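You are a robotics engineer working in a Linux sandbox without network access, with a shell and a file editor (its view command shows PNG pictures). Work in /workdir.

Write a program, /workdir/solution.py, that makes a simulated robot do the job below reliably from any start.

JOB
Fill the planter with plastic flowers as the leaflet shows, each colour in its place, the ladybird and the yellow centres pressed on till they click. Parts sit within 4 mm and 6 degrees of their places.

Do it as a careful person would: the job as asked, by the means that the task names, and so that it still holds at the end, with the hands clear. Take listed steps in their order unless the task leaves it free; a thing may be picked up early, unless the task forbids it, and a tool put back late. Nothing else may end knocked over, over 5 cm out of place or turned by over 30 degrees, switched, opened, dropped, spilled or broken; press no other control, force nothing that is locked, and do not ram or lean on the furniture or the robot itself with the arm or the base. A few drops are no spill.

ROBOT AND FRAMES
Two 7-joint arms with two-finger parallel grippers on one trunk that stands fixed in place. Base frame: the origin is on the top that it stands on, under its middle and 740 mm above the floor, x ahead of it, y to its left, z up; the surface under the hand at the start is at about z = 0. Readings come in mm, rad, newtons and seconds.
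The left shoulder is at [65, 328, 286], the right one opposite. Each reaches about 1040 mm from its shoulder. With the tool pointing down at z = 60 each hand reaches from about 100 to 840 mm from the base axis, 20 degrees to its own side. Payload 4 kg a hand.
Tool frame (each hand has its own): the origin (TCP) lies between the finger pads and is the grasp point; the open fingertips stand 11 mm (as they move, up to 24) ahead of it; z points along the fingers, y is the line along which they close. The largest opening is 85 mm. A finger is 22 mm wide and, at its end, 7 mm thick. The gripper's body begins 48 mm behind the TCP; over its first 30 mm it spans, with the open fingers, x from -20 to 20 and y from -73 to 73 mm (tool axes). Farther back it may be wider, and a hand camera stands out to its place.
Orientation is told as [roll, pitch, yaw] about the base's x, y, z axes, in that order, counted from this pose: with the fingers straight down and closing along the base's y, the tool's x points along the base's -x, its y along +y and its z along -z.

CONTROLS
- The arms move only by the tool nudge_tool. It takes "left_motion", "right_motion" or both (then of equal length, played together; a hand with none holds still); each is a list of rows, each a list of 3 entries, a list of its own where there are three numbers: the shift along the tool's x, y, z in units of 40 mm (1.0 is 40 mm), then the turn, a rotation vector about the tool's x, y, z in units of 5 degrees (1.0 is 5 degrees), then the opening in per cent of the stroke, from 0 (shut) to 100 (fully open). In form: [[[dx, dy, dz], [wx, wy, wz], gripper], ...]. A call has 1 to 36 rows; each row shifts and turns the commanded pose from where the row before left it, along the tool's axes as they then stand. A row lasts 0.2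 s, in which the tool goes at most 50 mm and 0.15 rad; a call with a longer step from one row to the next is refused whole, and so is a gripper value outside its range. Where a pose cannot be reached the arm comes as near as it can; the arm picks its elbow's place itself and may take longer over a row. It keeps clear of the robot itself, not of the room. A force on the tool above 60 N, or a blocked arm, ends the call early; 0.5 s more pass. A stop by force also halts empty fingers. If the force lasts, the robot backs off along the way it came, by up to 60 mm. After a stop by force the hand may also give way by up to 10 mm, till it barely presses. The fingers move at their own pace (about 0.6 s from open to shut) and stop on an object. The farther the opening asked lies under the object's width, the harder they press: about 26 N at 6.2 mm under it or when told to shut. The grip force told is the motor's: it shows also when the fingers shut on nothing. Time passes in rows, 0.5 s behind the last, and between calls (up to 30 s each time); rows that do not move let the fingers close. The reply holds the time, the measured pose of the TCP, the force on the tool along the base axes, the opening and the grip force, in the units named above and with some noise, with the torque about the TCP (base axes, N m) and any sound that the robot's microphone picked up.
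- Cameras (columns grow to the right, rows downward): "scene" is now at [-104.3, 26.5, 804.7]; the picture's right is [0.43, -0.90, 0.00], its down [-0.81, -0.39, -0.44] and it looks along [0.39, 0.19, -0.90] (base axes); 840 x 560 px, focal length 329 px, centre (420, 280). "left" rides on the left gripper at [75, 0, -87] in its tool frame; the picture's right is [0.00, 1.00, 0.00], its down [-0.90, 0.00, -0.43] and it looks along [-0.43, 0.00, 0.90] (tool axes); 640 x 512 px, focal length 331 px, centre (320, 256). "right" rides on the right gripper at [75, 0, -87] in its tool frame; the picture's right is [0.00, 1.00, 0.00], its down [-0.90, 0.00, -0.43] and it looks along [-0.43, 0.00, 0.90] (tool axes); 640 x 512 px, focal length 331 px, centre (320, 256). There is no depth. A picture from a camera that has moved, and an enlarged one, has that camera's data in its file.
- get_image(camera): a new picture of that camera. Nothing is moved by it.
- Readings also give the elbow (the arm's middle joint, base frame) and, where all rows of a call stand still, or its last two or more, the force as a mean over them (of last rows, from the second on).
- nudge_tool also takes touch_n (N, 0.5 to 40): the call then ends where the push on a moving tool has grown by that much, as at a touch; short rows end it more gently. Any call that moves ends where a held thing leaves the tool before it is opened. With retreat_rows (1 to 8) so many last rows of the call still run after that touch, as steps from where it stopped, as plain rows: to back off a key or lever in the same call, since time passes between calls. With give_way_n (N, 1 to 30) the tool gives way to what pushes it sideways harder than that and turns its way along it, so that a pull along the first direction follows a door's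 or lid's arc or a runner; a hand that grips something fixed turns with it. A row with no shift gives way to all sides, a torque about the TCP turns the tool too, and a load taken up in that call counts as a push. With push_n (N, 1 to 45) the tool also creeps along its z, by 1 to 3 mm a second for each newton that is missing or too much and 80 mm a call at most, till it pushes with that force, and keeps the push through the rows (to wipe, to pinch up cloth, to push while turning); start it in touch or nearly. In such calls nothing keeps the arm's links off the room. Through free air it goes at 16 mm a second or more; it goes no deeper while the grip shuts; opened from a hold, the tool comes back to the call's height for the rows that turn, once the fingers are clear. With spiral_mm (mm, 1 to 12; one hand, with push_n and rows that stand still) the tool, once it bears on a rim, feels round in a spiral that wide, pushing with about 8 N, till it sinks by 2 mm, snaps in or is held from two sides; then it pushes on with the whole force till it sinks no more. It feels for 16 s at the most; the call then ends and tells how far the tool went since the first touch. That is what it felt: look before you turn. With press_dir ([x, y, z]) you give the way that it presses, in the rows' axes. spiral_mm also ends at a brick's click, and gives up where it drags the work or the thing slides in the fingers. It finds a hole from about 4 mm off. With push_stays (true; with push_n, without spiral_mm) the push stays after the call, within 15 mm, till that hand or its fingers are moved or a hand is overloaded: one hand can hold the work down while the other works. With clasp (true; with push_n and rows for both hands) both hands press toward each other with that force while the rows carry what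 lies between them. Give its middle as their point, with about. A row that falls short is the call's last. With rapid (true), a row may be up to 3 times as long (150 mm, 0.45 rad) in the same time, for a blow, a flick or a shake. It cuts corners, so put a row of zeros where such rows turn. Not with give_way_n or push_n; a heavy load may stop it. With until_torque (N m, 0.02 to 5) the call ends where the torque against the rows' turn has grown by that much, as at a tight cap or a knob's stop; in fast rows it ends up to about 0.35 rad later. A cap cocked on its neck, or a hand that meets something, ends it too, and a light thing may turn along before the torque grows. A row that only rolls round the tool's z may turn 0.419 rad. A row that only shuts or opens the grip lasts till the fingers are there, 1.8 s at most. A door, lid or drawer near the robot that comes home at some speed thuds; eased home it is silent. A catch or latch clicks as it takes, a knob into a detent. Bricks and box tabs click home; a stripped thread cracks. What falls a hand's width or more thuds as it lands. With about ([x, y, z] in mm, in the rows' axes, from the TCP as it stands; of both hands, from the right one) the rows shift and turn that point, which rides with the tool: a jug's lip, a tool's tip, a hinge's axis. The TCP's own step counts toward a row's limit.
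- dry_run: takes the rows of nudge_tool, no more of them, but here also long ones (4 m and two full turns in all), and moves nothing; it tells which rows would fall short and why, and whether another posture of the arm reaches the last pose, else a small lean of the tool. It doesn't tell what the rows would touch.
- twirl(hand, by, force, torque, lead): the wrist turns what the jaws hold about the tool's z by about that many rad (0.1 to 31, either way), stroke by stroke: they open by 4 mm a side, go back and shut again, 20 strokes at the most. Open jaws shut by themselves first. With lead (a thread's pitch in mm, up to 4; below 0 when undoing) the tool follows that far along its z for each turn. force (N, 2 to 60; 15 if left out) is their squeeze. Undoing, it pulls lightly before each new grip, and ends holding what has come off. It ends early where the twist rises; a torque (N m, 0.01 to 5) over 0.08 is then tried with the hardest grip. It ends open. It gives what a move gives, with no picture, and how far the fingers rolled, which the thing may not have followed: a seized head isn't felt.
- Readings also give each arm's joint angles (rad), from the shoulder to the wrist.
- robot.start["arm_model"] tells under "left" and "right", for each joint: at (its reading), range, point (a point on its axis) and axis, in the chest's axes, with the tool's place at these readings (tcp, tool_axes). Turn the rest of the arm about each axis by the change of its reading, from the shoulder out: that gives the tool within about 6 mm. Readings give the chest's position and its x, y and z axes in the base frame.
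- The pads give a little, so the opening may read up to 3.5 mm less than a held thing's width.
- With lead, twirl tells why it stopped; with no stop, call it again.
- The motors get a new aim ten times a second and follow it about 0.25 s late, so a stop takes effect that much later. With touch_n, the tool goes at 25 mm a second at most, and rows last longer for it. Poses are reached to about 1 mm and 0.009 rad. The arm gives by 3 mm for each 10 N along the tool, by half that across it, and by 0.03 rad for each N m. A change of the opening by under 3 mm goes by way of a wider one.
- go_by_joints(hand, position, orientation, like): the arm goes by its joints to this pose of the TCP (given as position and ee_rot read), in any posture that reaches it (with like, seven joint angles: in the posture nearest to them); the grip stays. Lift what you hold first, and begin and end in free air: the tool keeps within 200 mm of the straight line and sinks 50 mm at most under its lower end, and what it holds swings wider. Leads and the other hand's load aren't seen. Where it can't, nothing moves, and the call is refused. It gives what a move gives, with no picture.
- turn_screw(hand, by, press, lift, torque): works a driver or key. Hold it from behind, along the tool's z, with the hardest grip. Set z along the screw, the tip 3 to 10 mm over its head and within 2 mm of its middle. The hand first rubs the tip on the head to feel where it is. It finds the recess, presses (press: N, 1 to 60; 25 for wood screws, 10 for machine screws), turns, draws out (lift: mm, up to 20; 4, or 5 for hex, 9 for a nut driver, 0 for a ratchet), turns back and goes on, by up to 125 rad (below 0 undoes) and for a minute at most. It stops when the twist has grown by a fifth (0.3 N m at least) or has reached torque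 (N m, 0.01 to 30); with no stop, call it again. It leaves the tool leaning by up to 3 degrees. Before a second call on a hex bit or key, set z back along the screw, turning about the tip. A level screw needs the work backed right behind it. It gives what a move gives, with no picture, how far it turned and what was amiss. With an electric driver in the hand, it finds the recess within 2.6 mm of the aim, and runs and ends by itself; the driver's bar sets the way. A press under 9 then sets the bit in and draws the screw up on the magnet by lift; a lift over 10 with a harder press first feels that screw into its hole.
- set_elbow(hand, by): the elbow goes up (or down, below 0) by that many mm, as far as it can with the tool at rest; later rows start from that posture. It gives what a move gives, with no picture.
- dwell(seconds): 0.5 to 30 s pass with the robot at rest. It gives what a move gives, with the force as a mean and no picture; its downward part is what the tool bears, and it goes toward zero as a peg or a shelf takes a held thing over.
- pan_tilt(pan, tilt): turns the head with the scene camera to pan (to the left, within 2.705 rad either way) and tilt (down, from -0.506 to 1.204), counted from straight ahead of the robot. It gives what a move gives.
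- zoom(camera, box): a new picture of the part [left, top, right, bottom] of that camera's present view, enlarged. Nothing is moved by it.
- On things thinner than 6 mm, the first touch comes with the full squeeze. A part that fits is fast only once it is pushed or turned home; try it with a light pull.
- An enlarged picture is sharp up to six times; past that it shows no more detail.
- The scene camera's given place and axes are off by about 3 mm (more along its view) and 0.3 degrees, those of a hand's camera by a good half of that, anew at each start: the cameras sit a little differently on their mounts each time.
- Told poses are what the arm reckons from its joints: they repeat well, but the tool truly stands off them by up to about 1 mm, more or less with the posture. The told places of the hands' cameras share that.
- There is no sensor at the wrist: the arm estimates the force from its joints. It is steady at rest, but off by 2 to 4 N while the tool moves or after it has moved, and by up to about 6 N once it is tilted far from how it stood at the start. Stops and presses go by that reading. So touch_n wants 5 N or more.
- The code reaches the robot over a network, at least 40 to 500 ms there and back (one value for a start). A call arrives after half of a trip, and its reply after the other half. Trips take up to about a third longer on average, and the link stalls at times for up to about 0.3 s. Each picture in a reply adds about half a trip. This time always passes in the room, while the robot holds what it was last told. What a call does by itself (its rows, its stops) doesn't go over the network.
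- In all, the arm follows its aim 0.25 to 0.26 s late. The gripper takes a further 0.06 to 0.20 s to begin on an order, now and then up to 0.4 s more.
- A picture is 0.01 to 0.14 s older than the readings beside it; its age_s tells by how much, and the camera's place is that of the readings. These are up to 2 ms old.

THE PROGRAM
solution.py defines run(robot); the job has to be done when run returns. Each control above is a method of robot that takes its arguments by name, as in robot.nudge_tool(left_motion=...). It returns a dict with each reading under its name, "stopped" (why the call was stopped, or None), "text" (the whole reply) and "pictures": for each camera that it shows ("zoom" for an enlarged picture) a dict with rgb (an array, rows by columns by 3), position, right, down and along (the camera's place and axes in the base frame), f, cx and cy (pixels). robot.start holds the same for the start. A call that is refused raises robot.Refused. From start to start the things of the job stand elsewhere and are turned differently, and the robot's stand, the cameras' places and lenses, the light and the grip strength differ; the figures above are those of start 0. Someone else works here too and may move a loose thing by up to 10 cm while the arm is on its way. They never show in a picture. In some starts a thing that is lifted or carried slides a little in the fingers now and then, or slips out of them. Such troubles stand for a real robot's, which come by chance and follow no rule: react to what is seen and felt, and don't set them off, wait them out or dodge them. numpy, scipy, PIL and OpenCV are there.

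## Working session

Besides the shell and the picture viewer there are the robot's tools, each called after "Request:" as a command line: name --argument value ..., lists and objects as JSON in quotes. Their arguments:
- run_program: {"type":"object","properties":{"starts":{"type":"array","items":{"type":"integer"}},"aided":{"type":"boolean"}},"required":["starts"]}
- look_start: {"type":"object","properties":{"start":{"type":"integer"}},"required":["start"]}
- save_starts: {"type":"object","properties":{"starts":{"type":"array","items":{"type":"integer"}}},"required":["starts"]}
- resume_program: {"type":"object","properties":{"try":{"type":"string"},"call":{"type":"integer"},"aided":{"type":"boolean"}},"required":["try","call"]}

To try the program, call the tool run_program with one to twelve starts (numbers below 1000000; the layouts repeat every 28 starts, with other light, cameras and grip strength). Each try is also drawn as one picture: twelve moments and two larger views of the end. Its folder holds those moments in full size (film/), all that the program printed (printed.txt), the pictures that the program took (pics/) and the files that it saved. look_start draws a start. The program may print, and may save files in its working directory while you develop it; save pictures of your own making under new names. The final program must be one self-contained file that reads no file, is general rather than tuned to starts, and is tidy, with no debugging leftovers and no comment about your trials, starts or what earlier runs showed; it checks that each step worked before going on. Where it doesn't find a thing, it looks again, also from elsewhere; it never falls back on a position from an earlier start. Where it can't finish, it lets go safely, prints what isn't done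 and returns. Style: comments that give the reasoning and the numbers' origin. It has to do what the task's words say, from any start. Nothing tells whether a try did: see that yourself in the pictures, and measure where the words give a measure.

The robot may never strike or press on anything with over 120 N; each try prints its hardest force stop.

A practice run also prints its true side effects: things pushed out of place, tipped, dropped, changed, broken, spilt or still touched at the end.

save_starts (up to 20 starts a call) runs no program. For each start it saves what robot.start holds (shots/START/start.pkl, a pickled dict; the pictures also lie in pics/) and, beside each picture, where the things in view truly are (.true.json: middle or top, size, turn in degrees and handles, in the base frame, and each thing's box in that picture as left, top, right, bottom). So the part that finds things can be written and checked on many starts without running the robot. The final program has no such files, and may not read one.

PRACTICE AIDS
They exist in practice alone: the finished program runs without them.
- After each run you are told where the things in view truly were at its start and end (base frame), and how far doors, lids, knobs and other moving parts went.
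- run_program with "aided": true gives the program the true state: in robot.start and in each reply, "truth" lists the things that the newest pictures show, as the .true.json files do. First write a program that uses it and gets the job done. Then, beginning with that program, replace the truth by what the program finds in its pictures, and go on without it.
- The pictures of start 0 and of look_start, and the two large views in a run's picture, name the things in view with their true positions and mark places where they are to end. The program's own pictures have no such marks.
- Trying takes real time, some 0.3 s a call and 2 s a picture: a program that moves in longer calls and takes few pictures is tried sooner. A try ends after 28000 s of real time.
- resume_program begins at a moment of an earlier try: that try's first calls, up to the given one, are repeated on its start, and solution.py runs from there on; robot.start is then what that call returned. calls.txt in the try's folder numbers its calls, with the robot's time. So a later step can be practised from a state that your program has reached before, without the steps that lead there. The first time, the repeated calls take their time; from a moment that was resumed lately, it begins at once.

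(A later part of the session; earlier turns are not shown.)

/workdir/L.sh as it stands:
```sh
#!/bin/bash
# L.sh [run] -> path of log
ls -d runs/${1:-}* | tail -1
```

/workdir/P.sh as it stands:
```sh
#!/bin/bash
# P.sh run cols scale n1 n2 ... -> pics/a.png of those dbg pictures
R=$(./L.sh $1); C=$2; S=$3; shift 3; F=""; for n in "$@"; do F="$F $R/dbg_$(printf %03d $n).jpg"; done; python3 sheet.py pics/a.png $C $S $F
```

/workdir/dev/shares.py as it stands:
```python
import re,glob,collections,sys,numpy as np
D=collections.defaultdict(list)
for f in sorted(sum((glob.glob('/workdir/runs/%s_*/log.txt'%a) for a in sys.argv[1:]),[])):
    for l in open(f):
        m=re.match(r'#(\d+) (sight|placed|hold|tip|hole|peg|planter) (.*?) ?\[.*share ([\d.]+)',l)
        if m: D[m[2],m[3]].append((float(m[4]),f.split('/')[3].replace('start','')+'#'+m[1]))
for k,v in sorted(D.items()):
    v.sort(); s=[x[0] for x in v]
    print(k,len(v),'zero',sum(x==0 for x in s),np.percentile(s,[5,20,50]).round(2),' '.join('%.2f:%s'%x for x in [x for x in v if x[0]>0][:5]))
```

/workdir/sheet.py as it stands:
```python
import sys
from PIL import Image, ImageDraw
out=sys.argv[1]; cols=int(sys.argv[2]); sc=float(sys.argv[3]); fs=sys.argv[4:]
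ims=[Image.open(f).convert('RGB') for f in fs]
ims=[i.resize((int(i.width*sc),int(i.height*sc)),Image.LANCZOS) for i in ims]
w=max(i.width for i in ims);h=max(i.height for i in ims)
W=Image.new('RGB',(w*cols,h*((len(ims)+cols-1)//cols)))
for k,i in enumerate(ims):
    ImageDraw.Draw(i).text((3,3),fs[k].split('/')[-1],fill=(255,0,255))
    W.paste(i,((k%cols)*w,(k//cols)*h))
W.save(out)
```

```bash
cd /workdir && cat src/g_pilot.py src/i_plan.py
```

```text
# ---------------------------------------------------------------- getting about

PARK_HEIGHT = 420.0  # the fingers clear the leaflets' top edges, which are at 260 mm
CEILING = 450.0  # so does a tall stem in them; much higher, the wrist cannot point down


class Pilot:
    """Moves the arms between places. Only one of them is ever over the table."""

    def __init__(self, arms, table):
        self.arms, self.table = arms, table

    @staticmethod
    def climbs(arm, tool):
        """A function that lists, for a height z, the ways up to it from this pose. The hand rises
        as far as the arm reaches, or backs out along its fingers; from there it straightens and
        draws in, if need be swerving away from the other arm. Each way is its two corners."""
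        exits = []
        for way, most in [(UP, CEILING), (tool[:3, 2] / tool[2, 2], 150)]:
            blocked = (rise for rise in np.arange(10, most, 10)
                       if not arm.reaches(shifted(tool, way * rise)))
            exits.append((way, next(blocked, most) - 10))

        @functools.lru_cache(maxsize=None)
        def up_to(z):
            ways = []
            for swerve, (way, rise) in itertools.product((1, 0.85), exits):
                top = shifted(tool, way * min(rise, z - tool[2, 3]))
                offset, twist = top[:2, 3] - arm.shoulder[:2], np.clip(arm.polar(top)[3], -2.7, 2.7)
                stops = [np.array([swerve * bearing(offset), radius, z, twist, 0.0])
                         for radius in (norm(offset), *range(200, 740, 10))]
                stops.sort(key=lambda stop: abs(stop[1] - norm(offset)))
                roomy = (stop for stop in stops if arm.leeway(arm.from_polar(*stop)) > 10)
                ways.append([arm.polar(top), next(roomy, stops[0])])
            return ways

        return up_to

    def route(self, arm, target, maps):
        """The lowest way up, across and down. Returns its corners in polar terms, or None."""
        points = hand_points(round(arm.width))
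        if arm.part:
            points = np.vstack([points, carry(arm.grip, arm.part.kind.corners[::5])])

        def clear(corners):
            way = (arm.from_polar(*stop) for a, b in zip(corners, corners[1:]) for stop in
                   np.linspace(a, b, 2 + int(np.abs(b - a) @ [a[1], 1, 0, 100, 300] / 20)))
            berth = min(margin, arm.berth(arm.pose), arm.berth(target)) - 4
            return all(intrusion(maps[margin], carry(tool, points)) < -12
                       and arm.berth(tool) > berth for tool in way)

        ups, downs = self.climbs(arm, arm.pose), self.climbs(arm, target)
        near = np.abs(arm.polar(target) - arm.polar(arm.pose)) @ [1, 0.003, 0, 1, 1] < 0.4
        # A way that begins or ends in a tight place is as tight. And whatever the map says of
        # the place where the hand is, it can rise from there.
        for margin, stuck in [(margin, False) for margin in MARGINS[::-1]] + [(MARGINS[0], True)]:
            lowest = min(max(arm.pose[2, 3] + 90 * stuck, target[2, 3]), CEILING)
            for z in np.arange(lowest, CEILING + 1, 15):
                direct = [ups(z)[0][0], downs(z)[0][0]]
                if near and clear(direct):
                    return direct
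                up = ups(z)[0] if stuck else next(filter(clear, ups(z)), None)
                down = up and next(filter(clear, downs(z)), None)
                if down:
                    arc = np.array([up[1], up[1], down[1], down[1]])
                    for radius in (np.inf, self.parking(arm)[1]):  # the smaller clears the walls
                        arc[1:3, 1] = np.minimum(arc[1:3, 1], radius)
                        if clear(arc):
                            return [up[0], *arc, down[0]]
        return None

    def travel(self, arm, target, descend=True):
        """Takes the tool over everything to above the target, and then down to it."""
        for other in self.arms:
            if other is not arm:
                self.park(other)
        try:
            self.follow(arm, self.route(arm, target, self.table.heights()))
            if descend:
                arm.move(target)
        except Setback:
            if not (arm.part and arm.stopped):  # a slip is no fault of the way
                arm.balked.append(target)
            raise

    @staticmethod
    def follow(arm, corners):
        if not corners:
            raise Setback("there is no clear way")
        arm.parked = False
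        if abs(corners[0][2] - arm.pose[2, 3]) > 3:
            arm.move(arm.from_polar(*corners[0]))
        # Short swings keep close to the planned arc, and restore the elbow-up posture. Near the
        # robot's own body a swing is refused sooner than a straight move falls short.
        for a, b in zip(corners, corners[1:]):
            azimuth, radius, z, twist, lean = np.abs(b - a)
            hops = max(azimuth / 1.2, (radius + z) / 200, twist / 6, lean / 0.47)
            stops = np.linspace(a, b, math.ceil(hops - 0.02) + 1)
            for start, stop in zip(stops, stops[1:]):
                tool = arm.from_polar(*stop)
                if not (arm.reaches(tool) and arm.swing(tool)):
                    steps = 2 + int(np.abs(stop - start) @ [3, 0, 0, 0.7, 0])
                    for step in np.linspace(start, stop, steps)[1:]:
                        arm.move(arm.from_polar(*step))

    def parking(self, arm):
        """Out to its own side and back, where it hides little and leaves the other arm room.
        On the way there its camera, 102 mm further out, has to pass the side wall."""
        radius = np.clip(arm.shoulder[1] - self.table.low[1] - 165, 195, 450)
        return np.array([math.copysign(2.2, arm.shoulder[1]), radius, PARK_HEIGHT, 0.0, 0.0])

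    def park(self, arm):
        if not arm.parked:
            self.travel(arm, arm.from_polar(*self.parking(arm)), descend=False)
            arm.parked = True

    def draw_in(self):
        """Nothing is mapped at first, so both arms draw in and rise above the leaflets."""
        for arm in self.arms:
            azimuth, radius, _, twist, lean = arm.polar(arm.pose)
            arm.move(arm.from_polar(azimuth, min(radius, 380), PARK_HEIGHT, twist, lean))

    def park_both(self):
        for arm, other in itertools.permutations(self.arms):
            stop, parking = arm.polar(arm.pose), self.parking(arm)
            drawn_in = [[stop[0], *parking[1:]]] * int(parking[1] < stop[1])
            if not all(arm.swing(arm.from_polar(*corner)) for corner in [*drawn_in, parking]):
                self.follow(arm, [arm.polar(arm.pose), parking])
            arm.parked, other.neighbour = True, arm.spine()

    def hover(self, arm, place, yaw, height=150.0, aside=0.0):
        """Brings the hand as nearly as it can to this height over a place, and opens it to look.
        Standing `aside` toward the camera's side makes the view more slanting."""
        maps = self.table.heights()
        points = np.vstack([hand_points(round(arm.width)), hand_points(STROKE)])
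        options = []
        for off, z, x in itertools.product(CLOCK, (0, 60, 150), (0, -50, -95, 70, 125)):
            axes = tool_axes(yaw + off)
            stop = arm.polar(pose_of(place + UP * (height + z) + (aside + x) * axes[:, 0], axes))
            radius = stop[1]
            stop[1] = np.clip(radius, *np.add(arm.radii(stop[2], 0), [1, -1]))
            tool = arm.from_polar(*stop)
            if in_view(tool, place):
                cost = 20 * abs(off) + z + abs(x) + abs(stop[1] - radius) + 10 * arm.dread(tool)
                options.append((cost, tool))
        for _, tool in sorted(options, key=lambda option: option[0]):
            if (arm.reaches(tool) and intrusion(maps[20], carry(tool, points)) < -15
                    and self.route(arm, tool, maps)):
                self.travel(arm, tool)
                return arm.set_opening(STROKE)
        raise Setback("there is nowhere to look at it from")


# ---------------------------------------------------------------- choosing grips

GAP = 9.0  # the fingers open this much wider than the part
PAD, FINGER = 11.0, 7.5  # half a finger's width, and its thickness
PALM = 26.0  # half the palm's width, plus a stem tip's radius and as much to spare
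CROWDING = {0: np.inf, 2: 12.0, 6: 4.0, 12: 1.0, 20: 0.0}  # cost of each clearance
DETOUR = 14.0  # cost of setting a part down on the way to its seat
HOPELESS = 250.0  # a cost that only repeated failures add up to
LEANS = np.radians([0, 5, -5, 10, -10, 15, -15, 20, -20, 26, -26, 34, -34, 40, -40])
# To right a fallen part the hand leans further, until its body or its camera nears the table.
STEEP_LEANS = np.radians([0, 15, -15, 30, -30, -40, 45, -48, 52, -55, 60, 67])

OVER_FLOWERS = 182.0  # a part at this height clears the finished flowers

Hold = namedtuple("Hold", "arm tool width")


def is_upright(pose):
    return tilt_of(pose) < 0.1


def grips_on(part):
    """Tool poses and widths that grip the part as it lies, closing on a level line."""
    kind, pose = part.kind, part.pose
    handles = [carry(pose, handle) for handle in kind.handles[:1 if is_upright(pose) else None]]
    if math.sin(tilt_of(pose)) < 0.1:
        yaws = [bearing(pose[:3, :3] @ heading(spin)) for spin in kind.spins]
    else:
        yaws = bearing(pose[:3, 2]) + np.array([0, math.pi])
    for points, yaw in itertools.product(handles, yaws):
        across = points @ heading(yaw + math.pi / 2)
        corner = sum(points[np.abs(across - end) < 0.3].mean(axis=0)
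                     for end in (across.min(), across.max())) / 2
        spare, below = (2, 14) if is_upright(pose) else (1.2, 7)
        corner[2] = max(kind.bottom(pose) + spare, corner[2] - below)
        for lean in LEANS if is_upright(pose) else STEEP_LEANS:
            # The more a pad leans, the nearer its lowest corner comes to the part's middle.
            axes, side = tool_axes(yaw, lean), math.copysign(1, lean)
            offset = max(PAD * (1 - abs(lean) / (math.pi / 4)), -3)
            if kind is COLLAR and is_upright(pose) and abs(lean) > 0.2:
                # Held further up the pads' edge, it lets its stem pass the palm at less lean.
                passing = PALM + PAD + 1 - (TALL.height - STEM_STEP - 2) * abs(math.sin(lean))
                offset = max(offset, passing / math.cos(lean))
            on_tool = [-side * PAD, 0, fingertips(np.ptp(across))]
            yield (pose_of(corner + side * offset * heading(yaw) - axes @ on_tool, axes),
                   np.ptp(across))


def lean_of(tool):
    return math.pi - tilt_of(tool)


def reluctance(failed, arm, tool):
    """The cost of trying again much as in the holds that failed."""
    same_arm = [hold.tool for hold in failed if hold.arm is arm]
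    return len(same_arm) ** 2 + misgiving(sum(turned_alike(pose, tool) for pose in same_arm))


class Planner:
    """Weighs the ways to bring a part to one seat, as the table is now."""

    def __init__(self, arms, table, seat, part):
        self.arms, self.table, self.seat = arms, table, seat
        self.maps = table.heights([part] + [other for other in table.seats
                                            if other.hole == seat.hole and seat.filled])
        self.seat_maps = table.heights([part] + [other for other in table.seats
                                                 if other.hole == seat.hole])
        self.weighed = {}

    @staticmethod
    def strain(arm, tool, width, maps, rise):
        """Cost of working at this pose; the arm must be able to go straight up from it."""
        leeway = min(arm.leeway(shifted(tool, UP * z)) for z in (-3, rise))
        if leeway < 0:
            return np.inf
        room = clearance(maps, carry(tool, hand_points(round(width + GAP))))
        twist = arm.polar(tool)[3] / WRIST_TURN
        return CROWDING[room] + max(3 - leeway / 3, 0) + 0.4 * twist ** 2 + arm.dread(tool)

    def passes_stem(self, tool):
        """Whether the tip of the seat's stem stays short of the palm or beside it."""
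        seat = self.seat
        tip = carry(inverse(tool) @ self.table.planter @ seat.place, UP * seat.depth)
        return seat.kind is not COLLAR or abs(tip[0]) > PALM - 1

    def viewpoint(self, arm, tool):
        """For a tool pose at the seat, the pose from which the camera sees the seat's entry
        past the held part; None if the arm has no room for that."""
        seat, planter = self.seat, self.table.planter
        if seat.kind not in ON_STEMS:
            backs = (shifted(tool, UP * seat.depth - back * tool[:3, 2]) for back in (45, 35))
            return next(filter(arm.reaches, backs), None)
        # Rays that slope by less than 0.4 to the fingers pass any part. The best one crosses
        # the row a little off the vertical: no green lies behind the tip, and an error in
        # height hardly shows as a shift.
        tool = shifted(tool, UP * (OVER_FLOWERS - seat.place[2, 3]))
        rays = block([-0.26, -0.08, 0.1], [-0.25, 0, 0.25], [1]) @ tool[:3, :3].T
        rays /= -rays[:, 2:]
        along, across, _ = np.abs(rays @ planter[:3, :3]).T
        to_tip = carry(planter @ seat.place, UP * seat.depth) - (tool @ CAMERA_ON_TOOL)[:3, 3]
        for ray in rays[np.argsort(np.hypot(along, across - 0.3))]:
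            there = shifted(tool, to_tip + ray * to_tip[2])
            if arm.reaches(there) and intrusion(self.maps[6], carry(there, hand_points(50))) < -12:
                return there
        return None

    def at_seat(self, arm, grip, width):
        """The cost of seating a part that is held so, and its best turn about its axis."""
        seat, options = self.seat, []
        rise = OVER_FLOWERS - seat.place[2, 3] + 10
        for yaw in seat.kind.alike() if arm.calibrated or seat.attempts > 3 else []:
            tool = self.table.planter @ seat.place @ upright([0, 0, 0], yaw) @ inverse(grip)
            if lean_of(tool) < 0.82 and self.passes_stem(tool):
                # Seen along the row, the stems would hide one another.
                along = abs(tool[:3, 0] @ self.table.planter[:3, 0])
                cost = self.strain(arm, tool, width, self.seat_maps, rise)
                cost += 2 * along ** 4 + 12 * lean_of(tool) + reluctance(seat.failed, arm, tool)
                options.append((cost, yaw, tool))
        best = np.inf, 0.0
        for cost, yaw, tool in sorted(options, key=lambda option: option[0]):
            there = self.viewpoint(arm, tool) if cost < best[0] else None
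            if there is not None:
                best = min(best, (cost + max(3 - arm.leeway(there) / 3, 0), yaw))
        return best

    def onward(self, hold, part):
        """The cost of what follows a grip: seating the part, or setting it down once more."""
        grip = inverse(hold.tool) @ part.pose
        detour = DETOUR + 12 * (lean_of(grip) + 0.45 * (part.kind is COLLAR))
        if is_upright(part.pose):  # a detour that has not helped is not worth repeating
            detour += DETOUR * np.clip(self.seat.attempts - 1, 0, 3)
        else:
            detour += 20 + 20 * lean_of(grip)
            if part.kind not in STEMS:  # leaning the other way rights it by up to 0.9 rad more
                return detour + DETOUR * (lean_of(grip) - 0.9 > part.kind.tipping)
        key = (hold.arm, round(norm(grip[:3, 3]) / 5),
               *grip[:3, 0 if part.kind.folds else 2:3].round(2).ravel())
        if key not in self.weighed:
            self.weighed[key] = self.at_seat(hold.arm, grip, hold.width)[0]
        return min(self.weighed[key], detour)

    def best_hold(self, part):
        """The cheapest way to pick the part up, and its cost."""
        options = []
        for arm, (tool, width) in itertools.product(self.arms, grips_on(part)):
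            cost = self.strain(arm, tool, width, self.maps, 70) + 4 * lean_of(tool)
            cost += 0.8 if arm.parked else 0.1 * abs(arm.polar(tool)[3] - arm.polar(arm.pose)[3])
            cost += reluctance(part.failed, arm, tool)
            options.append((cost, Hold(arm, tool, width)))
        best, least = None, np.inf
        for cost, hold in sorted(options, key=lambda option: option[0]):
            if cost < least and cost + self.onward(hold, part) < least:
                best, least = hold, cost + self.onward(hold, part)
        return best, least

    def best_shove(self, part):
        """How to free the part with the shut fingers, from beside it or else from on top of it.
        Returns the arm, the tool's first pose, the shift and whether the fingers are on top."""
        corners = carry(part.pose, part.kind.corners)
        top = np.array([*part.middle()[:2], corners[:, 2].max()])
        corners[:, 2] = corners[:, 2].min() + 3
        starts = [(shifted(tool, -side * (width / 2 + FINGER + GAP / 2) * tool[:3, 1]),
                   [bearing(side * tool[:3, 1])], False)
                  for tool, width in grips_on(part) for side in (-1, 1)]
        for yaw, lean in itertools.product(np.arange(24) * math.pi / 12, LEANS[:9]):
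            axes, tip = tool_axes(yaw, lean), [-np.sign(lean) * PAD / 2, 0, fingertips(0)]
            starts.append((pose_of(top - axes @ tip, axes), CLOCK, True))
        shoves = {}  # the cheapest of each length and rough direction
        for arm, (tool, angles, on_top) in itertools.product(self.arms, starts):
            first = self.strain(arm, tool, -GAP, self.maps, 70) + 10 * (lean_of(tool) + on_top)
            for angle, length in itertools.product(angles, (30, 55) if first < np.inf else ()):
                shift, key = length * heading(angle), (length, round(2 * angle))
                cost = first + self.strain(arm, shifted(tool, shift), -GAP, self.maps, 70)
                if cost < shoves.get(key, [np.inf])[0] and all(
                        intrusion(self.maps[2], corners + shift * k) < 0 for k in (0.33, 0.67, 1)):
                    shoves[key] = cost, arm, tool, shift, on_top
        if not shoves:
            raise Setback("it lies where the fingers cannot get at it")

        def total(shove):
            cost, _, _, shift, _ = shove
            _, onward = self.best_hold(Part(part.kind, part.colour, shifted(part.pose, shift)))
            return cost + min(onward, HOPELESS) - norm(shift) / 40

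        return min(shoves.values(), key=total)[1:]

    def free_places(self, arm):
        """Some bare places well ahead of the robot, near the planter and the hand."""
        table = self.table
        room = cv2.distanceTransform((self.maps[20] == 0).astype(np.uint8), cv2.DIST_L2, 5) * CELL
        places = table.places(90)
        places = places[(pick(room, cells_of(places)) > 25) & (places[:, 0] > 170)]
        costs = (np.linalg.norm(places - table.planter[:3, 3], axis=1)
                 + 0.5 * np.linalg.norm(places - arm.pose[:3, 3], axis=1)
                 - 4 * np.minimum(pick(room, cells_of(places)), 60))
        chosen = []
        for place in places[np.argsort(costs)]:
            if all(norm(place - other) > 90 for other in chosen):
                chosen.append(place)
        return chosen[:10]

    def best_rest(self, arm):
        """Where and how to set down what the arm holds, so that it is easiest to go on from.
        Returns the tool's pose and the pose in which the part should come to rest."""
        kind, axis = arm.part.kind, arm.grip[:3, 2]
        righting = math.atan2(axis[0], -axis[2])  # the lean at which the part is upright
        hand, places = hand_points(round(arm.width + GAP)), self.free_places(arm)
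        options = []
        for lean in [righting] if abs(righting) < 0.7 else STEEP_LEANS:
            tilt = abs(wrap(righting - lean))
            tool = pose_of([0, 0, 0], tool_axes(0, lean))
            held = tool @ arm.grip
            height = max(-kind.bottom(held), 2 - carry(tool, hand)[:, 2].min())
            tool[:3, 3] = -kind.middle(held) * [1, 1, 0] + UP * height
            # It ends upright, on its side or, from 100 degrees on, on its rounded top.
            quarters = (tilt + 0.07 > kind.tipping) + (tilt > 1.75 and kind not in STEMS)
            settling = quarters * math.pi / 2 - tilt
            axes = turn(settling * heading(bearing(held[:3, 2]) + math.pi / 2)) @ held[:3, :3]
            drop = height + kind.bottom(held) + (kind.height / 2 + 40 * quarters) * abs(settling)
            for (rank, place), yaw in itertools.product(enumerate(places), CLOCK):
                there = upright(place, yaw)
                cost = self.strain(arm, there @ tool, arm.width, self.maps, 70)
                options.append((cost + 0.4 * rank + 0.3 * drop + 4 * tilt + 30 * quarters,
                                there @ tool, there @ kind.resting(axes, np.zeros(3))))
        best, least = None, np.inf
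        for cost, tool, rest in sorted(options, key=lambda option: option[0])[:40]:
            if cost + 2 + 6 * (kind is COLLAR) < least:
                cost += min(self.best_hold(Part(kind, arm.part.colour, rest))[1], HOPELESS)
                if cost < least:
                    best, least = (tool, rest), cost
        if best is None:
            raise Setback("there is nowhere to set it down")
        return best
```

```bash
cd /workdir && grep -n '^#\|PRINT\|=====' runs/034_start35/log.txt | sed -n 1,135p | cut -c1-120; ./P.sh 034_start35 3 0.6 62 75 98 106 29 30
```

```text
8:#1 scan tall stem [ 421.21 -345.29    5.86] yaw 0.0 tilt 0.0 share 1.00
9:#2 scan tall stem [ 426.96 -254.44    5.91] yaw 0.0 tilt 0.0 share 1.00
10:#3 scan short stem [ 433.1  -163.66    5.94] yaw 0.0 tilt 0.0 share 1.00
11:#4 scan tall stem [ 429.88 -208.91    5.93] yaw 0.0 tilt 0.0 share 1.00
12:#5 scan short stem [ 424.02 -299.93    5.91] yaw 0.0 tilt 0.0 share 1.00
13:#6 scan short stem [ 458.7  -271.38    5.86] yaw 0.0 tilt 0.0 share 0.70
14:#7 scan red ladybird [451.34  16.87  -0.05] yaw 0.0 tilt 0.0 share 0.99
15:#8 scan teal leaf collar [324.1  147.87  -0.15] yaw 83.7 tilt 0.0 share 0.99
16:#9 scan teal leaf collar [442.91 200.69  -0.11] yaw 10.4 tilt 0.0 share 1.00
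17:#10 scan teal leaf collar [553.05 174.79  -0.08] yaw 12.6 tilt 0.0 share 1.00
18:#11 scan white head [ 301.56 -159.31   -0.01] yaw 6.7 tilt 0.0 share 0.90
19:#12 scan white head [ 368.15 -541.11   -0.06] yaw 11.9 tilt 0.0 share 0.00
20:#13 scan white head [  98.76 -374.79    0.03] yaw 8.9 tilt 0.0 share 0.00
21:#14 scan white head [  23.58 -384.42   -0.02] yaw -3.9 tilt 0.0 share 0.00
22:#15 scan yellow centre [ 332.36 -546.09   -0.02] yaw 0.0 tilt 0.0 share 0.51
23:#16 scan yellow centre [ 257.82 -532.3    -0.01] yaw 0.0 tilt 0.0 share 0.36
24:#17 scan yellow centre [ 231.43 -218.52   -0.04] yaw 0.0 tilt 0.0 share 1.00
25:#18 scan yellow centre [ 248.88 -556.46    0.01] yaw 0.0 tilt 0.0 share 0.43
26:#19 scan yellow centre [ 654.81 -447.1    -0.05] yaw 0.0 tilt 0.0 share 1.00
27:#20 scan yellow centre [323.85 -71.32  -0.03] yaw 0.0 tilt 0.0 share 1.00
28:#21 scan yellow centre [ 529.25 -392.19   -0.05] yaw 0.0 tilt 0.0 share 1.00
29:#22 scan yellow centre [264.75 -76.9   -0.03] yaw 0.0 tilt 0.0 share 1.00
30:#23 scan orange head [416.47 349.85  -0.05] yaw -0.7 tilt 0.0 share 0.86
31:#24 scan red head [215.99 180.87  -0.03] yaw 22.5 tilt 0.0 share 0.91
32:#25 scan purple head [213.69 290.7   -0.03] yaw -23.1 tilt 0.0 share 0.83
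33:#26 scan pink head [190.28 384.58  -0.03] yaw -25.3 tilt 0.0 share 0.89
58:#27 planter  [247.97  30.07   0.  ] yaw 170.9 tilt 0.0 share 1.00
60:#28 planter  [249.59  29.88   0.  ] yaw 170.9 tilt 0.0 share 0.95
63:#29 planter  [247.11  29.14   0.  ] yaw 171.0 tilt 0.0 share 0.50
64:#30 planter  [246.26  23.79   0.  ] yaw 171.0 tilt 0.0 share 0.52
69:#31 planter  [241.49  35.26   0.  ] yaw 170.5 tilt 0.0 share 1.00
70:PRINT Getting ready: the planter has been moved. [1]
103:#32 planter  [245.01  32.16   0.  ] yaw 170.7 tilt 0.0 share 1.00
105:#33 planter  [243.93  31.34   0.  ] yaw 170.7 tilt 0.0 share 1.00
108:#34 planter  [246.77  28.09   0.  ] yaw 170.9 tilt 0.0 share 0.48
109:#35 planter  [246.48  23.89   0.  ] yaw 172.6 tilt 0.0 share 0.59
114:#36 planter  [241.68  35.81   0.  ] yaw 170.6 tilt 0.0 share 0.99
115:PRINT Getting ready: the planter has been moved. [2]
140:#37 planter  [234.9   31.76   0.  ] yaw 171.0 tilt 0.0 share 0.89
141:#38 planter  [246.6   29.68   0.  ] yaw 170.9 tilt 0.0 share 1.00
143:#39 planter  [249.48  29.62   0.  ] yaw 171.1 tilt 0.0 share 1.00
146:#40 planter  [246.74  29.     0.  ] yaw 171.6 tilt 0.0 share 0.93
147:#41 planter  [246.74  29.     0.  ] yaw 171.6 tilt 0.0 share 0.93
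150:#42 planter  [246.64  30.37   0.  ] yaw 170.9 tilt 0.0 share 1.00
160:#43 planter  [244.71  31.29   0.  ] yaw 170.7 tilt 0.0 share 1.00
162:#44 planter  [243.69  31.6    0.  ] yaw 170.6 tilt 0.0 share 1.00
165:#45 planter  [247.42  24.99   0.  ] yaw 172.6 tilt 0.0 share 0.59
166:#46 planter  [246.94  22.71   0.  ] yaw 170.8 tilt 0.0 share 0.63
171:#47 planter  [241.46  35.47   0.  ] yaw 170.6 tilt 0.0 share 1.00
172:PRINT Getting ready: the planter has been moved. [3]
205:#48 planter  [248.1   32.56   0.  ] yaw 170.8 tilt 0.0 share 1.00
207:#49 planter  [248.44  32.33   0.  ] yaw 170.8 tilt 0.0 share 1.00
210:#50 planter  [245.58  27.36   0.  ] yaw 170.7 tilt 0.0 share 1.00
213:#51 planter  [245.58  27.23   0.  ] yaw 170.8 tilt 0.0 share 1.00
215:===== red ladybird 1 cpu 44 real 270
219:#52 sight ladybird [461.6   13.09   0.15] yaw 0.0 tilt 0.0 share 0.94
224:#53 sight ladybird [461.35  12.94   0.48] yaw 0.0 tilt 0.0 share 0.93
229:#54 hold ladybird [461.16  12.17   0.74] yaw -0.0 tilt 0.0 share 0.86
234:#55 hold ladybird [338.73  35.89 181.94] yaw 80.8 tilt 0.0 share 0.84
236:#56 planter  [245.91  29.4    0.  ] yaw 170.8 tilt 0.0 share 0.99
238:#57 peg  [338.53  36.73  40.  ] yaw 0.0 tilt 0.0 share 1.00
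242:#58 hold ladybird [338.46  35.59  53.01] yaw 80.8 tilt 0.0 share 0.86
248:#59 placed ladybird [338.48  36.53  40.21] yaw 80.8 tilt 0.0 share 0.93
250:===== green short stem of flower 2 1 cpu 47 real 303
255:#60 sight short stem [ 443.57 -168.9     5.94] yaw 0.0 tilt 0.0 share 1.00
260:#61 sight short stem [ 443.67 -168.9     5.89] yaw 0.0 tilt 0.0 share 1.00
268:PRINT The green short stem of flower 2: the right arm did not arrive (stopped (right hand): the held thing left the 
269:===== green short stem of flower 2 2 cpu 50 real 321
276:#62 scan short stem [ 431.45 -354.24    5.85] yaw 0.0 tilt 0.0 share 0.92
277:#63 scan tall stem [ 440.48 -215.26    5.98] yaw 0.0 tilt 0.0 share 0.87
278:#64 scan short stem [ 434.58 -307.3     5.84] yaw 0.0 tilt 0.0 share 0.75
279:#65 scan tall stem [ 437.51 -261.33    5.85] yaw 0.0 tilt 0.0 share 0.75
280:#66 scan short stem [ 421.5 -394.5    6. ] yaw 0.0 tilt 0.0 share 0.00
281:#67 scan short stem [445.39 -23.01   6.  ] yaw 0.0 tilt 0.0 share 0.19
285:#68 sight short stem [ 435.16 -306.89    5.91] yaw 0.0 tilt 0.0 share 1.00
290:#69 sight short stem [ 434.43 -306.84    5.86] yaw 0.0 tilt 0.0 share 1.00
299:#70 hold short stem [303.7   10.07 181.49] yaw 5.6 tilt 0.5 share 0.85
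301:#71 planter  [246.52  29.84   0.  ] yaw 170.7 tilt 0.0 share 0.99
303:#72 hole  [304.12  10.69  38.4 ] yaw 0.0 tilt 0.0 share 1.00
305:#73 hold short stem [304.39  10.62  45.91] yaw 5.6 tilt 0.3 share 1.00
311:#74 placed short stem [304.2   10.37  11.96] yaw 170.7 tilt 0.0 share 0.77
313:===== green short stem of flower 4 1 cpu 58 real 362
318:#75 sight short stem [ 434.58 -307.3     5.84] yaw 0.0 tilt 0.0 share 0.00
319:#76 scan tall stem [ 432.17 -352.94    5.99] yaw 0.0 tilt 0.0 share 1.00
320:PRINT The green short stem of flower 4: it is no longer where it was seen. [5]
321:===== green short stem of flower 4 2 cpu 61 real 369
326:#77 scan lost short stem [428.23   2.75   6.  ] yaw -28.7 tilt 90.0 share 1.00
336:#78 examine short stem [436.84  -2.87   5.99] yaw -28.6 tilt 90.0 share 0.99
337:#79 examine short stem [436.84  -2.87   5.99] yaw -28.6 tilt 90.0 share 0.99
351:===== green short stem of flower 4 3 cpu 71 real 406
373:#80 examine short stem [450.85  89.04   6.01] yaw 150.1 tilt 90.0 share 0.99
374:#81 examine short stem [450.85  89.04   6.01] yaw 150.1 tilt 90.0 share 0.99
389:===== green short stem of flower 4 4 cpu 84 real 460
411:#82 examine short stem [404.54 114.28  -0.  ] yaw -2.0 tilt 0.0 share 1.00
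412:#83 examine short stem [404.54 114.28  -0.  ] yaw -2.0 tilt 0.0 share 1.00
417:#84 sight short stem [404.18 114.16  -0.02] yaw -2.0 tilt 0.0 share 1.00
421:#85 sight short stem [403.97 113.63  -0.07] yaw -2.0 tilt 0.0 share 1.00
430:#86 hold short stem [185.97  30.35 181.04] yaw 5.5 tilt 0.6 share 0.80
432:#87 planter  [246.55  29.67   0.  ] yaw 170.6 tilt 0.0 share 0.99
434:#88 hole  [185.57  29.83  38.4 ] yaw 0.0 tilt 0.0 share 1.00
436:#89 hold short stem [185.9   29.4   46.16] yaw 5.6 tilt 0.0 share 1.00
442:#90 placed short stem [185.63  29.57  11.96] yaw 170.6 tilt 0.0 share 1.00
444:===== green tall stem of flower 1 1 cpu 92 real 516
450:#91 sight tall stem [ 440.84 -214.72    5.93] yaw 0.0 tilt 0.0 share 1.00
455:#92 sight tall stem [ 440.66 -215.07    5.77] yaw 0.0 tilt 0.0 share 1.00
464:#93 hold tall stem [363.73  -0.25 182.2 ] yaw 35.5 tilt 0.4 share 1.00
466:#94 planter  [247.34  30.07   0.  ] yaw 170.6 tilt 0.0 share 0.99
468:#95 hole  [363.58   1.18  38.4 ] yaw 0.0 tilt 0.0 share 1.00
470:#96 hold tall stem [364.22   1.1   45.6 ] yaw 35.5 tilt 0.3 share 0.88
479:#97 placed tall stem [363.1    0.31  11.9 ] yaw 170.6 tilt 0.0 share 0.83
481:===== green tall stem of flower 3 1 cpu 96 real 550
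486:#98 sight tall stem [ 440.48 -215.26    5.98] yaw 0.0 tilt 0.0 share 0.00
487:PRINT The green tall stem of flower 3: it is no longer where it was seen. [6]
488:===== green tall stem of flower 3 2 cpu 98 real 556
492:#99 sight tall stem [ 438.18 -260.83    5.9 ] yaw 0.0 tilt 0.0 share 1.00
497:#100 sight tall stem [ 437.86 -260.74    5.8 ] yaw 0.0 tilt 0.0 share 1.00
506:#101 hold tall stem [245.38  19.02 180.24] yaw 110.4 tilt 0.4 share 0.89
508:#102 planter  [247.07  29.52   0.  ] yaw 170.5 tilt 0.0 share 0.98
510:#103 hole  [244.69  20.47  38.4 ] yaw 0.0 tilt 0.0 share 1.00
512:#104 hold tall stem [244.72  19.95  46.1 ] yaw 110.4 tilt 0.0 share 0.98
518:#105 placed tall stem [244.72  19.89  11.93] yaw 170.5 tilt 0.0 share 1.00
520:===== green tall stem of flower 5 1 cpu 101 real 584
525:#106 sight tall stem [ 437.51 -261.33    5.85] yaw 0.0 tilt 0.0 share 0.00
526:PRINT The green tall stem of flower 5: it is no longer where it was seen. [7]
527:===== green tall stem of flower 5 2 cpu 102 real 590
531:#107 sight tall stem [ 432.09 -352.98    5.84] yaw 0.0 tilt 0.0 share 1.00
536:#108 sight tall stem [ 431.97 -352.61    5.75] yaw 0.0 tilt 0.0 share 1.00
546:#109 hold tall stem [127.45  38.47 182.43] yaw 110.7 tilt 0.0 share 0.76
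548:#110 planter  [246.67  29.53   0.  ] yaw 170.6 tilt 0.0 share 1.00
550:#111 hole  [126.39  39.32  38.4 ] yaw 0.0 tilt 0.0 share 1.00
552:#112 hold tall stem [126.87  39.12  46.21] yaw 110.6 tilt 0.3 share 1.00
558:#113 placed tall stem [126.49  39.19  11.95] yaw 170.6 tilt 0.0 share 1.00
560:===== teal leaf collar of flower 1 1 cpu 104 real 613
565:#114 sight leaf collar [332.8  144.76  -0.1 ] yaw 83.7 tilt 0.0 share 0.99
571:#115 sight leaf collar [332.38 145.12  -0.45] yaw 83.8 tilt 0.0 share 1.00
```

View /workdir/pics/a.png

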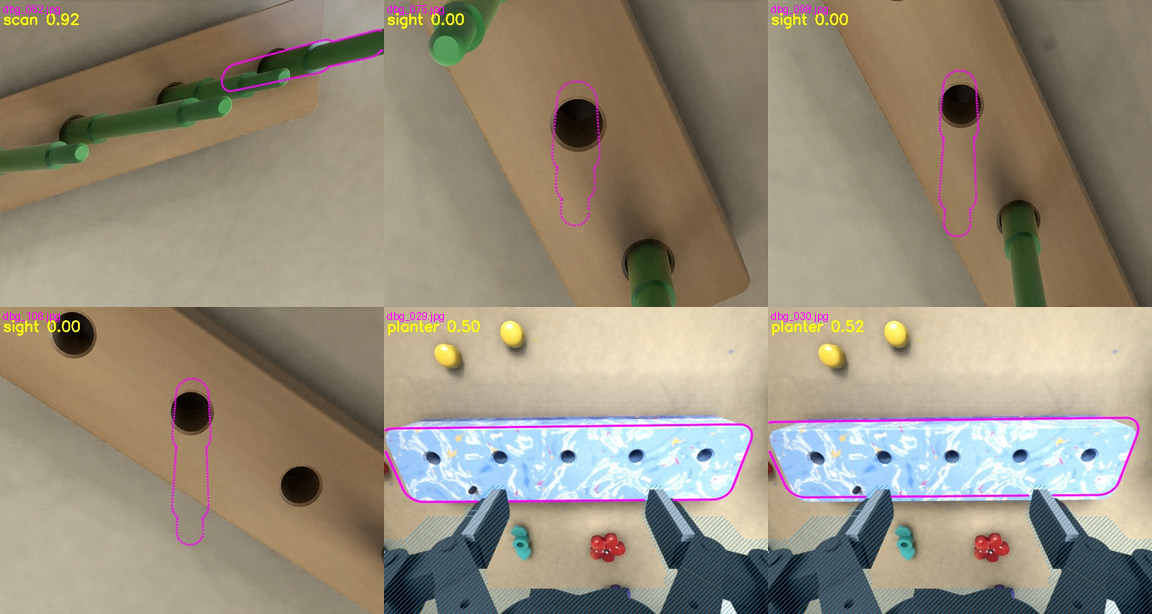

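```bash
cd /workdir && cat src/e_arm.py; python3 dev/shares.py 034
```

```text
# ---------------------------------------------------------------- the robot

STROKE = 85.0
TOUCH = 7.0  # N; the force reading wanders by up to 4 N on the move
CAMERA_ON_TOOL = pose_of([75.0, 0.0, -87.2], np.array([[0, 1, 0], [-0.9026, 0, -0.4305],
                                                        [-0.4305, 0, 0.9026]]).T)
WRIST_TURN = 2.85  # the last joint ends at 3.05 rad either way
# The robot keeps its arms apart. Within about 12 mm, dry_run stops where these balls on the hand
# (x, y, z, radius) would touch the other arm's links.
HAND_BALLS = np.array([[0, 0, 10, 31], [0, 50, -55, 32], [0, -50, -55, 32], [0, 0, -100, 59],
                       [75, 0, -123, 36], [50, 0, -160, 36], [50, 0, -200, 36]]
                      + [[0, 0, z, 47] for z in range(-140, -330, -30)], float)
LINK_RADIUS = 48.0


def fingertips(opening):
    """How far the fingertips stand ahead of the TCP, as felt on the table."""
    return float(np.interp(opening, [19, 35, 51, 68, 85], [24.4, 23.4, 21.2, 17.2, 11.4]))


def finger_boxes(opening):
    """Pads, finger backs, links and palm, as ranges along the tool's x, y and z."""
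    tip, half = fingertips(opening), opening / 2
    knuckles = 64 + 9 * opening / STROKE
    boxes = [((-20, 20), (-knuckles, knuckles), (-75, -48))]
    for side in (-1, 1):
        for x, inner, outer, back, front in [(11, 0, 7.5, 38, 0), (8, 7, 14, 45, 16),
                                             (20, 1, 16, 70, 37), (14, 14, 33, 70, 43)]:
            boxes.append(((-x, x), (side * (half + inner), side * (half + outer)),
                          (tip - back, tip - front)))
    return boxes


@functools.lru_cache(maxsize=None)
def hand_points(opening):
    """Points over the faces that the hand can turn down: fingers, body, camera, wrist."""
    boxes = finger_boxes(opening) + [((-38, 38), (-42, 42), (-90, -75)),
                                     ((58, 102), (-20, 20), (-130, -72)),
                                     ((0, 102), (-48, 48), (-220, -130))]
    faces = [lathe([(48, z) for z in range(-360, -129, 23)], sides=20),
             lathe([(57, -130), (57, -110), (57, -90), (48, -90)], sides=48)]
    for box in boxes:
        spacing = 6 if box[2][1] > -100 else 14
        xs, ys, zs = (np.linspace(a, b, int(abs(b - a) / spacing) + 2) for a, b in box)
        faces += [block(xs, ys, zs[-1:]), block(xs[[0, -1]], ys, zs)]
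    return np.vstack(faces)


def in_view(tool, place):
    """Whether the hand camera shows the place well: above the open fingers or between them."""
    across, down, depth = carry(inverse(tool @ CAMERA_ON_TOOL), place)
    return -0.6 * depth < down < 0.5 * depth and abs(across) < (0.7 if down < 0 else 0.22) * depth


class Camera:
    """Takes whole pictures, and enlarged ones of a place in the room."""

    def __init__(self, robot, name):
        self.robot, self.name, self.mount = robot, name, np.zeros(6)
        self.lens = View(robot.start["pictures"][name])

    def develop(self, picture):
        return View(picture, self.mount)

    def whole(self):
        view = self.develop(self.robot.get_image(camera=self.name)["pictures"][self.name])
        self.lens.told = view.told
        return view

    def enlarged(self, points, margin):
        self.lens.remount(self.mount)
        points = np.reshape(points, (-1, 3))
        pixels, size = self.lens.project(points), self.lens.size
        extent = np.ptp(pixels, axis=0) + 2 * margin * self.lens.scale(points.mean(axis=0))
        half = size / 2 * np.clip((extent / size).max(), 1 / 6, 1)  # sharp up to six times
        middle = np.clip((pixels.min(axis=0) + pixels.max(axis=0)) / 2, half, size - half)
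        box = [int(round(edge)) for edge in (*(middle - half), *(middle + half))]
        return self.develop(self.robot.zoom(camera=self.name, box=box)["pictures"]["zoom"])


class Arm(Camera):
    """An arm with its gripper and hand camera. It is kept elbow up, in an upright plane
    through its base, so that only the hand ever comes near the things on the table."""

    def __init__(self, robot, name):
        super().__init__(robot, name)
        start = robot.start
        model = start["arm_model"][name]
        chest = pose_of(start["chest position"], np.array(start["chest axes"]).T)
        joints, tcp = carry(chest, model["point"]), carry(chest, model["tcp"])
        self.shoulder = np.array([*joints[0, :2], joints[1, 2]])
        self.upper, self.fore = norm(joints[3] - joints[1]), norm(joints[5] - joints[3])
        self.hand = norm(tcp - joints[5])
        self.sense = math.copysign(1, model["axis"][0][2])  # the two arms are mirrored
        self.bends = model["range"][3][1] - 0.04, model["range"][5][1] - 0.1
        self.opening, self.calibrated, self.parked = STROKE, False, False
        self.part = self.grip = None  # what it holds, and its pose in the tool's frame
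        self.neighbour = None  # points along the other arm, when that is parked
        self.balked = []  # poses that it set out for and did not get to
        self.sounds = ""
        self.note(start)
        self.aim = self.pose  # rows count from the commanded pose, which is not told

    def note(self, reply):
        angles = Rotation.from_euler("xyz", reply[f"{self.name}_ee_rot"])
        self.pose = pose_of(reply[f"{self.name}_position"], angles.as_matrix() @ FINGERS_DOWN)
        self.width = reply[f"{self.name}_grip_width"]
        self.elbow = np.array(reply[f"{self.name}_elbow"])
        self.stopped = reply["stopped"]
        self.sounds += f" {reply.get('heard') or ''}".rstrip()
        log_reply(self, reply)  #DBG

    def develop(self, picture):
        view = View(picture, self.mount)
        view.tool = view.told @ inverse(CAMERA_ON_TOOL)
        palm, *fingers = (block(*box) for box in finger_boxes(self.width))
        view.hide([palm - UP * 6, *fingers], view.tool)  # the palm's near edge is bevelled
        return view

    def enlarged(self, points, margin):
        self.lens.told = self.pose @ CAMERA_ON_TOOL
        return super().enlarged(points, margin)

    def polar(self, tool):
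        """The wrist's azimuth and radius about the base, the TCP's height, the tool's turn
        from 'camera outward', and its lean."""
        wrist = tool[:3, 3] - self.hand * tool[:3, 2] - self.shoulder
        yaw = bearing(tool[:3, 1]) - math.pi / 2
        return np.array([bearing(wrist), norm(wrist[:2]), tool[2, 3],
                         wrap(yaw - bearing(wrist) - math.pi), math.atan2(tool[2, 0], -tool[2, 2])])

    def from_polar(self, azimuth, radius, z, twist, lean):
        axes = tool_axes(azimuth + twist + math.pi, lean)
        x, y, _ = self.shoulder + radius * heading(azimuth) + self.hand * axes[:, 2]
        return pose_of([x, y, z], axes)

    def radii(self, z, lean):
        """The wrist's least and greatest radius with the TCP at this height."""
        rise = z + self.hand * math.cos(lean) - self.shoulder[2]
        spans = [self.upper ** 2 + self.fore ** 2 + 2 * self.upper * self.fore * math.cos(bend)
                 for bend in (self.bends[0], 0.3)]
        near, far = (math.sqrt(max(span - rise ** 2, 0)) for span in spans)
        return max(near, 140.0), far  # at 120 mm the hand meets the arm's own base

    def posture(self, tool):
        """The elbow-up joint angles for the pose."""
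        azimuth, radius, z, _, lean = self.polar(tool)
        rise = z + self.hand * math.cos(lean) - self.shoulder[2]
        elbow = math.acos(np.clip((radius ** 2 + rise ** 2 - self.upper ** 2 - self.fore ** 2)
                                  / (2 * self.upper * self.fore), -1, 1))
        shoulder = math.atan2(radius, rise) - math.atan2(self.fore * math.sin(elbow),
                                                         self.upper + self.fore * math.cos(elbow))
        wrist = (turn(UP * azimuth) @ turn([0, shoulder + elbow, 0])).T @ tool[:3, :3]
        return [self.sense * azimuth, shoulder, 0.0, elbow,
                -self.sense * math.atan2(wrist[1, 2], wrist[0, 2]), tilt_of(wrist),
                self.sense * math.atan2(wrist[2, 1], wrist[2, 0])]

    def spine(self):
        """Points along its base, across its shoulder joint and up its upper arm."""
        across = 30 * heading(self.polar(self.pose)[0] + math.pi / 2)
        ends = self.shoulder * [1, 1, 0], self.shoulder + across, self.shoulder - across, self.elbow
        return np.vstack([np.linspace(self.shoulder, end, 16) for end in ends])

    def berth(self, tool):
        """How much further than it must the hand is from the other arm, at best."""
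        if self.neighbour is None:
            return np.inf
        gaps = cdist(carry(tool, HAND_BALLS[:, :3]), self.neighbour) - HAND_BALLS[:, 3:]
        return gaps.min() - LINK_RADIUS + 8

    def dread(self, tool):
        """The cost of heading again for where it did not get to."""
        return misgiving(sum(norm((pose - tool)[:3, 3]) < 70 and turned_alike(pose, tool)
                             for pose in self.balked))

    def leeway(self, tool):
        """By about how many mm the pose is within the joints' ranges, off the wrist's dead
        centre and clear of the other arm; below 0 if it is not."""
        azimuth, radius, z, twist, lean = self.polar(tool)
        near, far = self.radii(z, lean)
        room = min(radius - near, far - radius,
                   self.hand * min(WRIST_TURN - abs(twist), 2.6 - abs(azimuth)))
        if room < 0:
            return room
        swivel, bend, roll = self.posture(tool)[4:]
        spare = min(2.0 - abs(swivel), bend - 0.2, self.bends[1] - bend, WRIST_TURN - abs(roll))
        return min(room, self.hand * spare, self.berth(tool) / 2.5)

    def reaches(self, tool):
        return self.leeway(tool) >= 0

    def play(self, rows, **options):
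        grip = 100 * self.opening / STROKE
        rows = [[(shift / 40).tolist(), (np.degrees(twist) / 5).tolist(), grip]
                for shift, twist in rows]
        self.note(self.robot.nudge_tool(**{f"{self.name}_motion": rows}, **options))

    def rest(self, rows=1, **options):
        self.play([(np.zeros(3), np.zeros(3))] * rows, **options)

    def set_opening(self, opening):
        self.opening = float(np.clip(opening, 0, STROKE))
        self.rest()

    def slide(self, target, step=30.0, **options):
        """Goes straight to the pose, at most `step` mm a row. False if it was stopped."""
        start, shift = self.aim, target[:3, 3] - self.aim[:3, 3]
        twist = turn_vector(start[:3, :3].T @ target[:3, :3])
        count = min(math.ceil(max(norm(shift) / step, norm(twist) / 0.12, 1)), 36)
        self.play([((start[:3, :3] @ turn(twist * k / count)).T @ shift / count, twist / count)
                   for k in range(count)], **options)
        done = 1.0
        if self.stopped:
            done = (self.pose[:3, 3] - start[:3, 3]) @ shift / max(shift @ shift, 1e-6)
        self.aim = pose_of(start[:3, 3] + done * shift,
                           start[:3, :3] @ turn(twist * np.clip(done, 0, 1)))
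        return not self.stopped

    def move(self, target, step=30.0):
        """A straight move through free air. A press leaves the commanded pose deeper than
        the tool, so the move after it falls short and is made up for."""
        if self.slide(target, step) and norm(self.pose[:3, 3] - target[:3, 3]) > 2:
            self.aim = pose_of(self.pose[:3, 3], self.aim[:3, :3])
            self.slide(target, step)
        self.check_arrival(target)

    def check_arrival(self, target):
        if self.stopped or norm(self.pose[:3, 3] - target[:3, 3]) > 5:
            self.aim, reason = self.pose, self.stopped or "it fell short"
            if not self.stopped and self.berth(self.pose) < 30:  # held off by the other arm
                away = heading(bearing(self.pose[:3, 3] - self.neighbour[0]))
                self.slide(shifted(self.aim, 20 * (away + UP)), 5.0, touch_n=TOUCH)
            raise Setback(f"the {self.name} arm did not arrive ({reason})")

    def settle(self, target, point):
        """Moves, then corrects until `point` (tool frame) is level within 0.5 mm of its aim.
        The joints stick in steps as small as that, so each correction includes a bob."""
        self.move(target, 15.0)
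        for _ in range(4):
            error = (carry(target, point) - carry(self.pose, point)) * [1, 1, 0]
            if norm(error) < 0.5:
                break
            self.slide(shifted(self.aim, 0.6 * error + UP * 5))
            self.slide(shifted(self.aim, UP * -5), 2.5)

    def swing(self, target):
        """Goes to the pose by the joints. False if the robot refuses."""
        angles = Rotation.from_matrix(target[:3, :3] @ FINGERS_DOWN).as_euler("xyz")
        try:
            self.note(self.robot.go_by_joints(hand=self.name, position=target[:3, 3].tolist(),
                                              orientation=angles.tolist(),
                                              like=[float(q) for q in self.posture(target)]))
        except self.robot.Refused:
            log('SWING REFUSED')  #DBG
            return False
        self.aim = target
        self.check_arrival(target)
        return True

    def has_dropped(self):
        """The thinnest thing that it carries is a stem of 9 mm."""
        return self.part is not None and self.width < 4


('hold', 'centre') 168 zero 0 [0.91 0.97 1.  ] 0.24:034_40#189 0.86:034_33#154 0.87:034_42#125 0.89:034_34#177 0.89:034_35#170
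('hold', 'head') 186 zero 0 [0.83 0.87 0.9 ] 0.81:034_34#185 0.81:034_37#162 0.81:034_40#164 0.81:034_40#165 0.81:034_40#168
('hold', 'ladybird') 36 zero 0 [0.85 0.86 0.88] 0.81:034_33#40 0.84:034_35#55 0.85:034_39#39 0.85:034_39#42 0.86:034_22#44
('hold', 'leaf collar') 106 zero 0 [0.96 0.98 0.99] 0.91:034_36#87 0.92:034_42#102 0.94:034_31#90 0.94:034_36#90 0.95:034_42#94
('hold', 'short stem') 51 zero 0 [0.9  0.92 0.95] 0.80:034_35#86 0.85:034_35#70 0.88:034_37#60 0.91:034_33#55 0.91:034_36#55
('hold', 'tall stem') 69 zero 0 [0.9  0.92 0.94] 0.76:034_35#109 0.88:034_35#96 0.89:034_35#101 0.89:034_42#82 0.91:034_33#76
('hole', '') 58 zero 0 [1. 1. 1.] 1.00:034_22#50 1.00:034_22#57 1.00:034_22#64 1.00:034_22#71 1.00:034_22#78
('peg', '') 12 zero 0 [1. 1. 1.] 1.00:034_22#43 1.00:034_31#39 1.00:034_33#43 1.00:034_34#47 1.00:034_35#57
('placed', 'centre') 53 zero 0 [1. 1. 1.] 0.95:034_41#157 0.97:034_35#242 1.00:034_22#122 1.00:034_22#144 1.00:034_22#161
('placed', 'head') 100 zero 0 [0.81 0.82 0.85] 0.78:034_40#153 0.78:034_41#165 0.79:034_34#174 0.80:034_34#141 0.81:034_31#201
('placed', 'ladybird') 21 zero 0 [0.93 0.93 0.99] 0.93:034_31#41 0.93:034_35#59 0.93:034_36#45 0.93:034_37#46 0.93:034_39#43
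('placed', 'leaf collar') 63 zero 0 [0.94 0.98 1.  ] 0.22:034_34#226 0.25:034_41#217 0.30:034_34#229 0.94:034_35#121 0.96:034_22#88
('placed', 'short stem') 24 zero 0 [0.93 0.96 1.  ] 0.77:034_35#74 0.93:034_42#62 0.95:034_37#62 0.95:034_41#57 0.95:034_42#55
('placed', 'tall stem') 34 zero 0 [0.94 0.99 1.  ] 0.83:034_35#97 0.91:034_42#83 0.95:034_42#76 0.97:034_37#83 0.98:034_31#76
('planter', '') 486 zero 0 [0.72 0.9  0.99] 0.17:034_34#230 0.17:034_41#218 0.22:034_34#227 0.48:034_35#34 0.50:034_35#29
('sight', 'centre') 112 zero 0 [1. 1. 1.] 1.00:034_22#115 1.00:034_22#116 1.00:034_22#137 1.00:034_22#138 1.00:034_22#154
('sight', 'head') 122 zero 1 [0.8  0.83 0.85] 0.78:034_39#170 0.79:034_36#160 0.80:034_35#195 0.80:034_37#145 0.80:034_37#161
('sight', 'ladybird') 24 zero 0 [0.93 0.93 0.96] 0.92:034_33#39 0.93:034_22#39 0.93:034_31#35 0.93:034_35#53 0.93:034_36#39
('sight', 'leaf collar') 83 zero 1 [0.97 0.98 0.99] 0.96:034_22#89 0.97:034_22#97 0.97:034_35#122 0.97:034_35#130 0.97:034_35#136
('sight', 'short stem') 59 zero 1 [0.68 0.88 1.  ] 0.58:034_45#59 0.60:034_45#46 0.69:034_45#74 0.73:034_45#65 0.77:034_45#69
('sight', 'tall stem') 70 zero 2 [0.79 0.91 1.  ] 0.78:034_42#64 0.79:034_22#61 0.79:034_34#72 0.81:034_41#66 0.83:034_42#77
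('tip', 'short stem') 44 zero 0 [0.89 0.94 1.  ] 0.85:034_35#165 0.85:034_39#135 0.89:034_31#117 0.90:034_31#134 0.91:034_35#182
('tip', 'tall stem') 98 zero 0 [0.91 0.96 1.  ] 0.84:034_37#255 0.85:034_35#150 0.87:034_31#142 0.88:034_39#183 0.90:034_36#172
```

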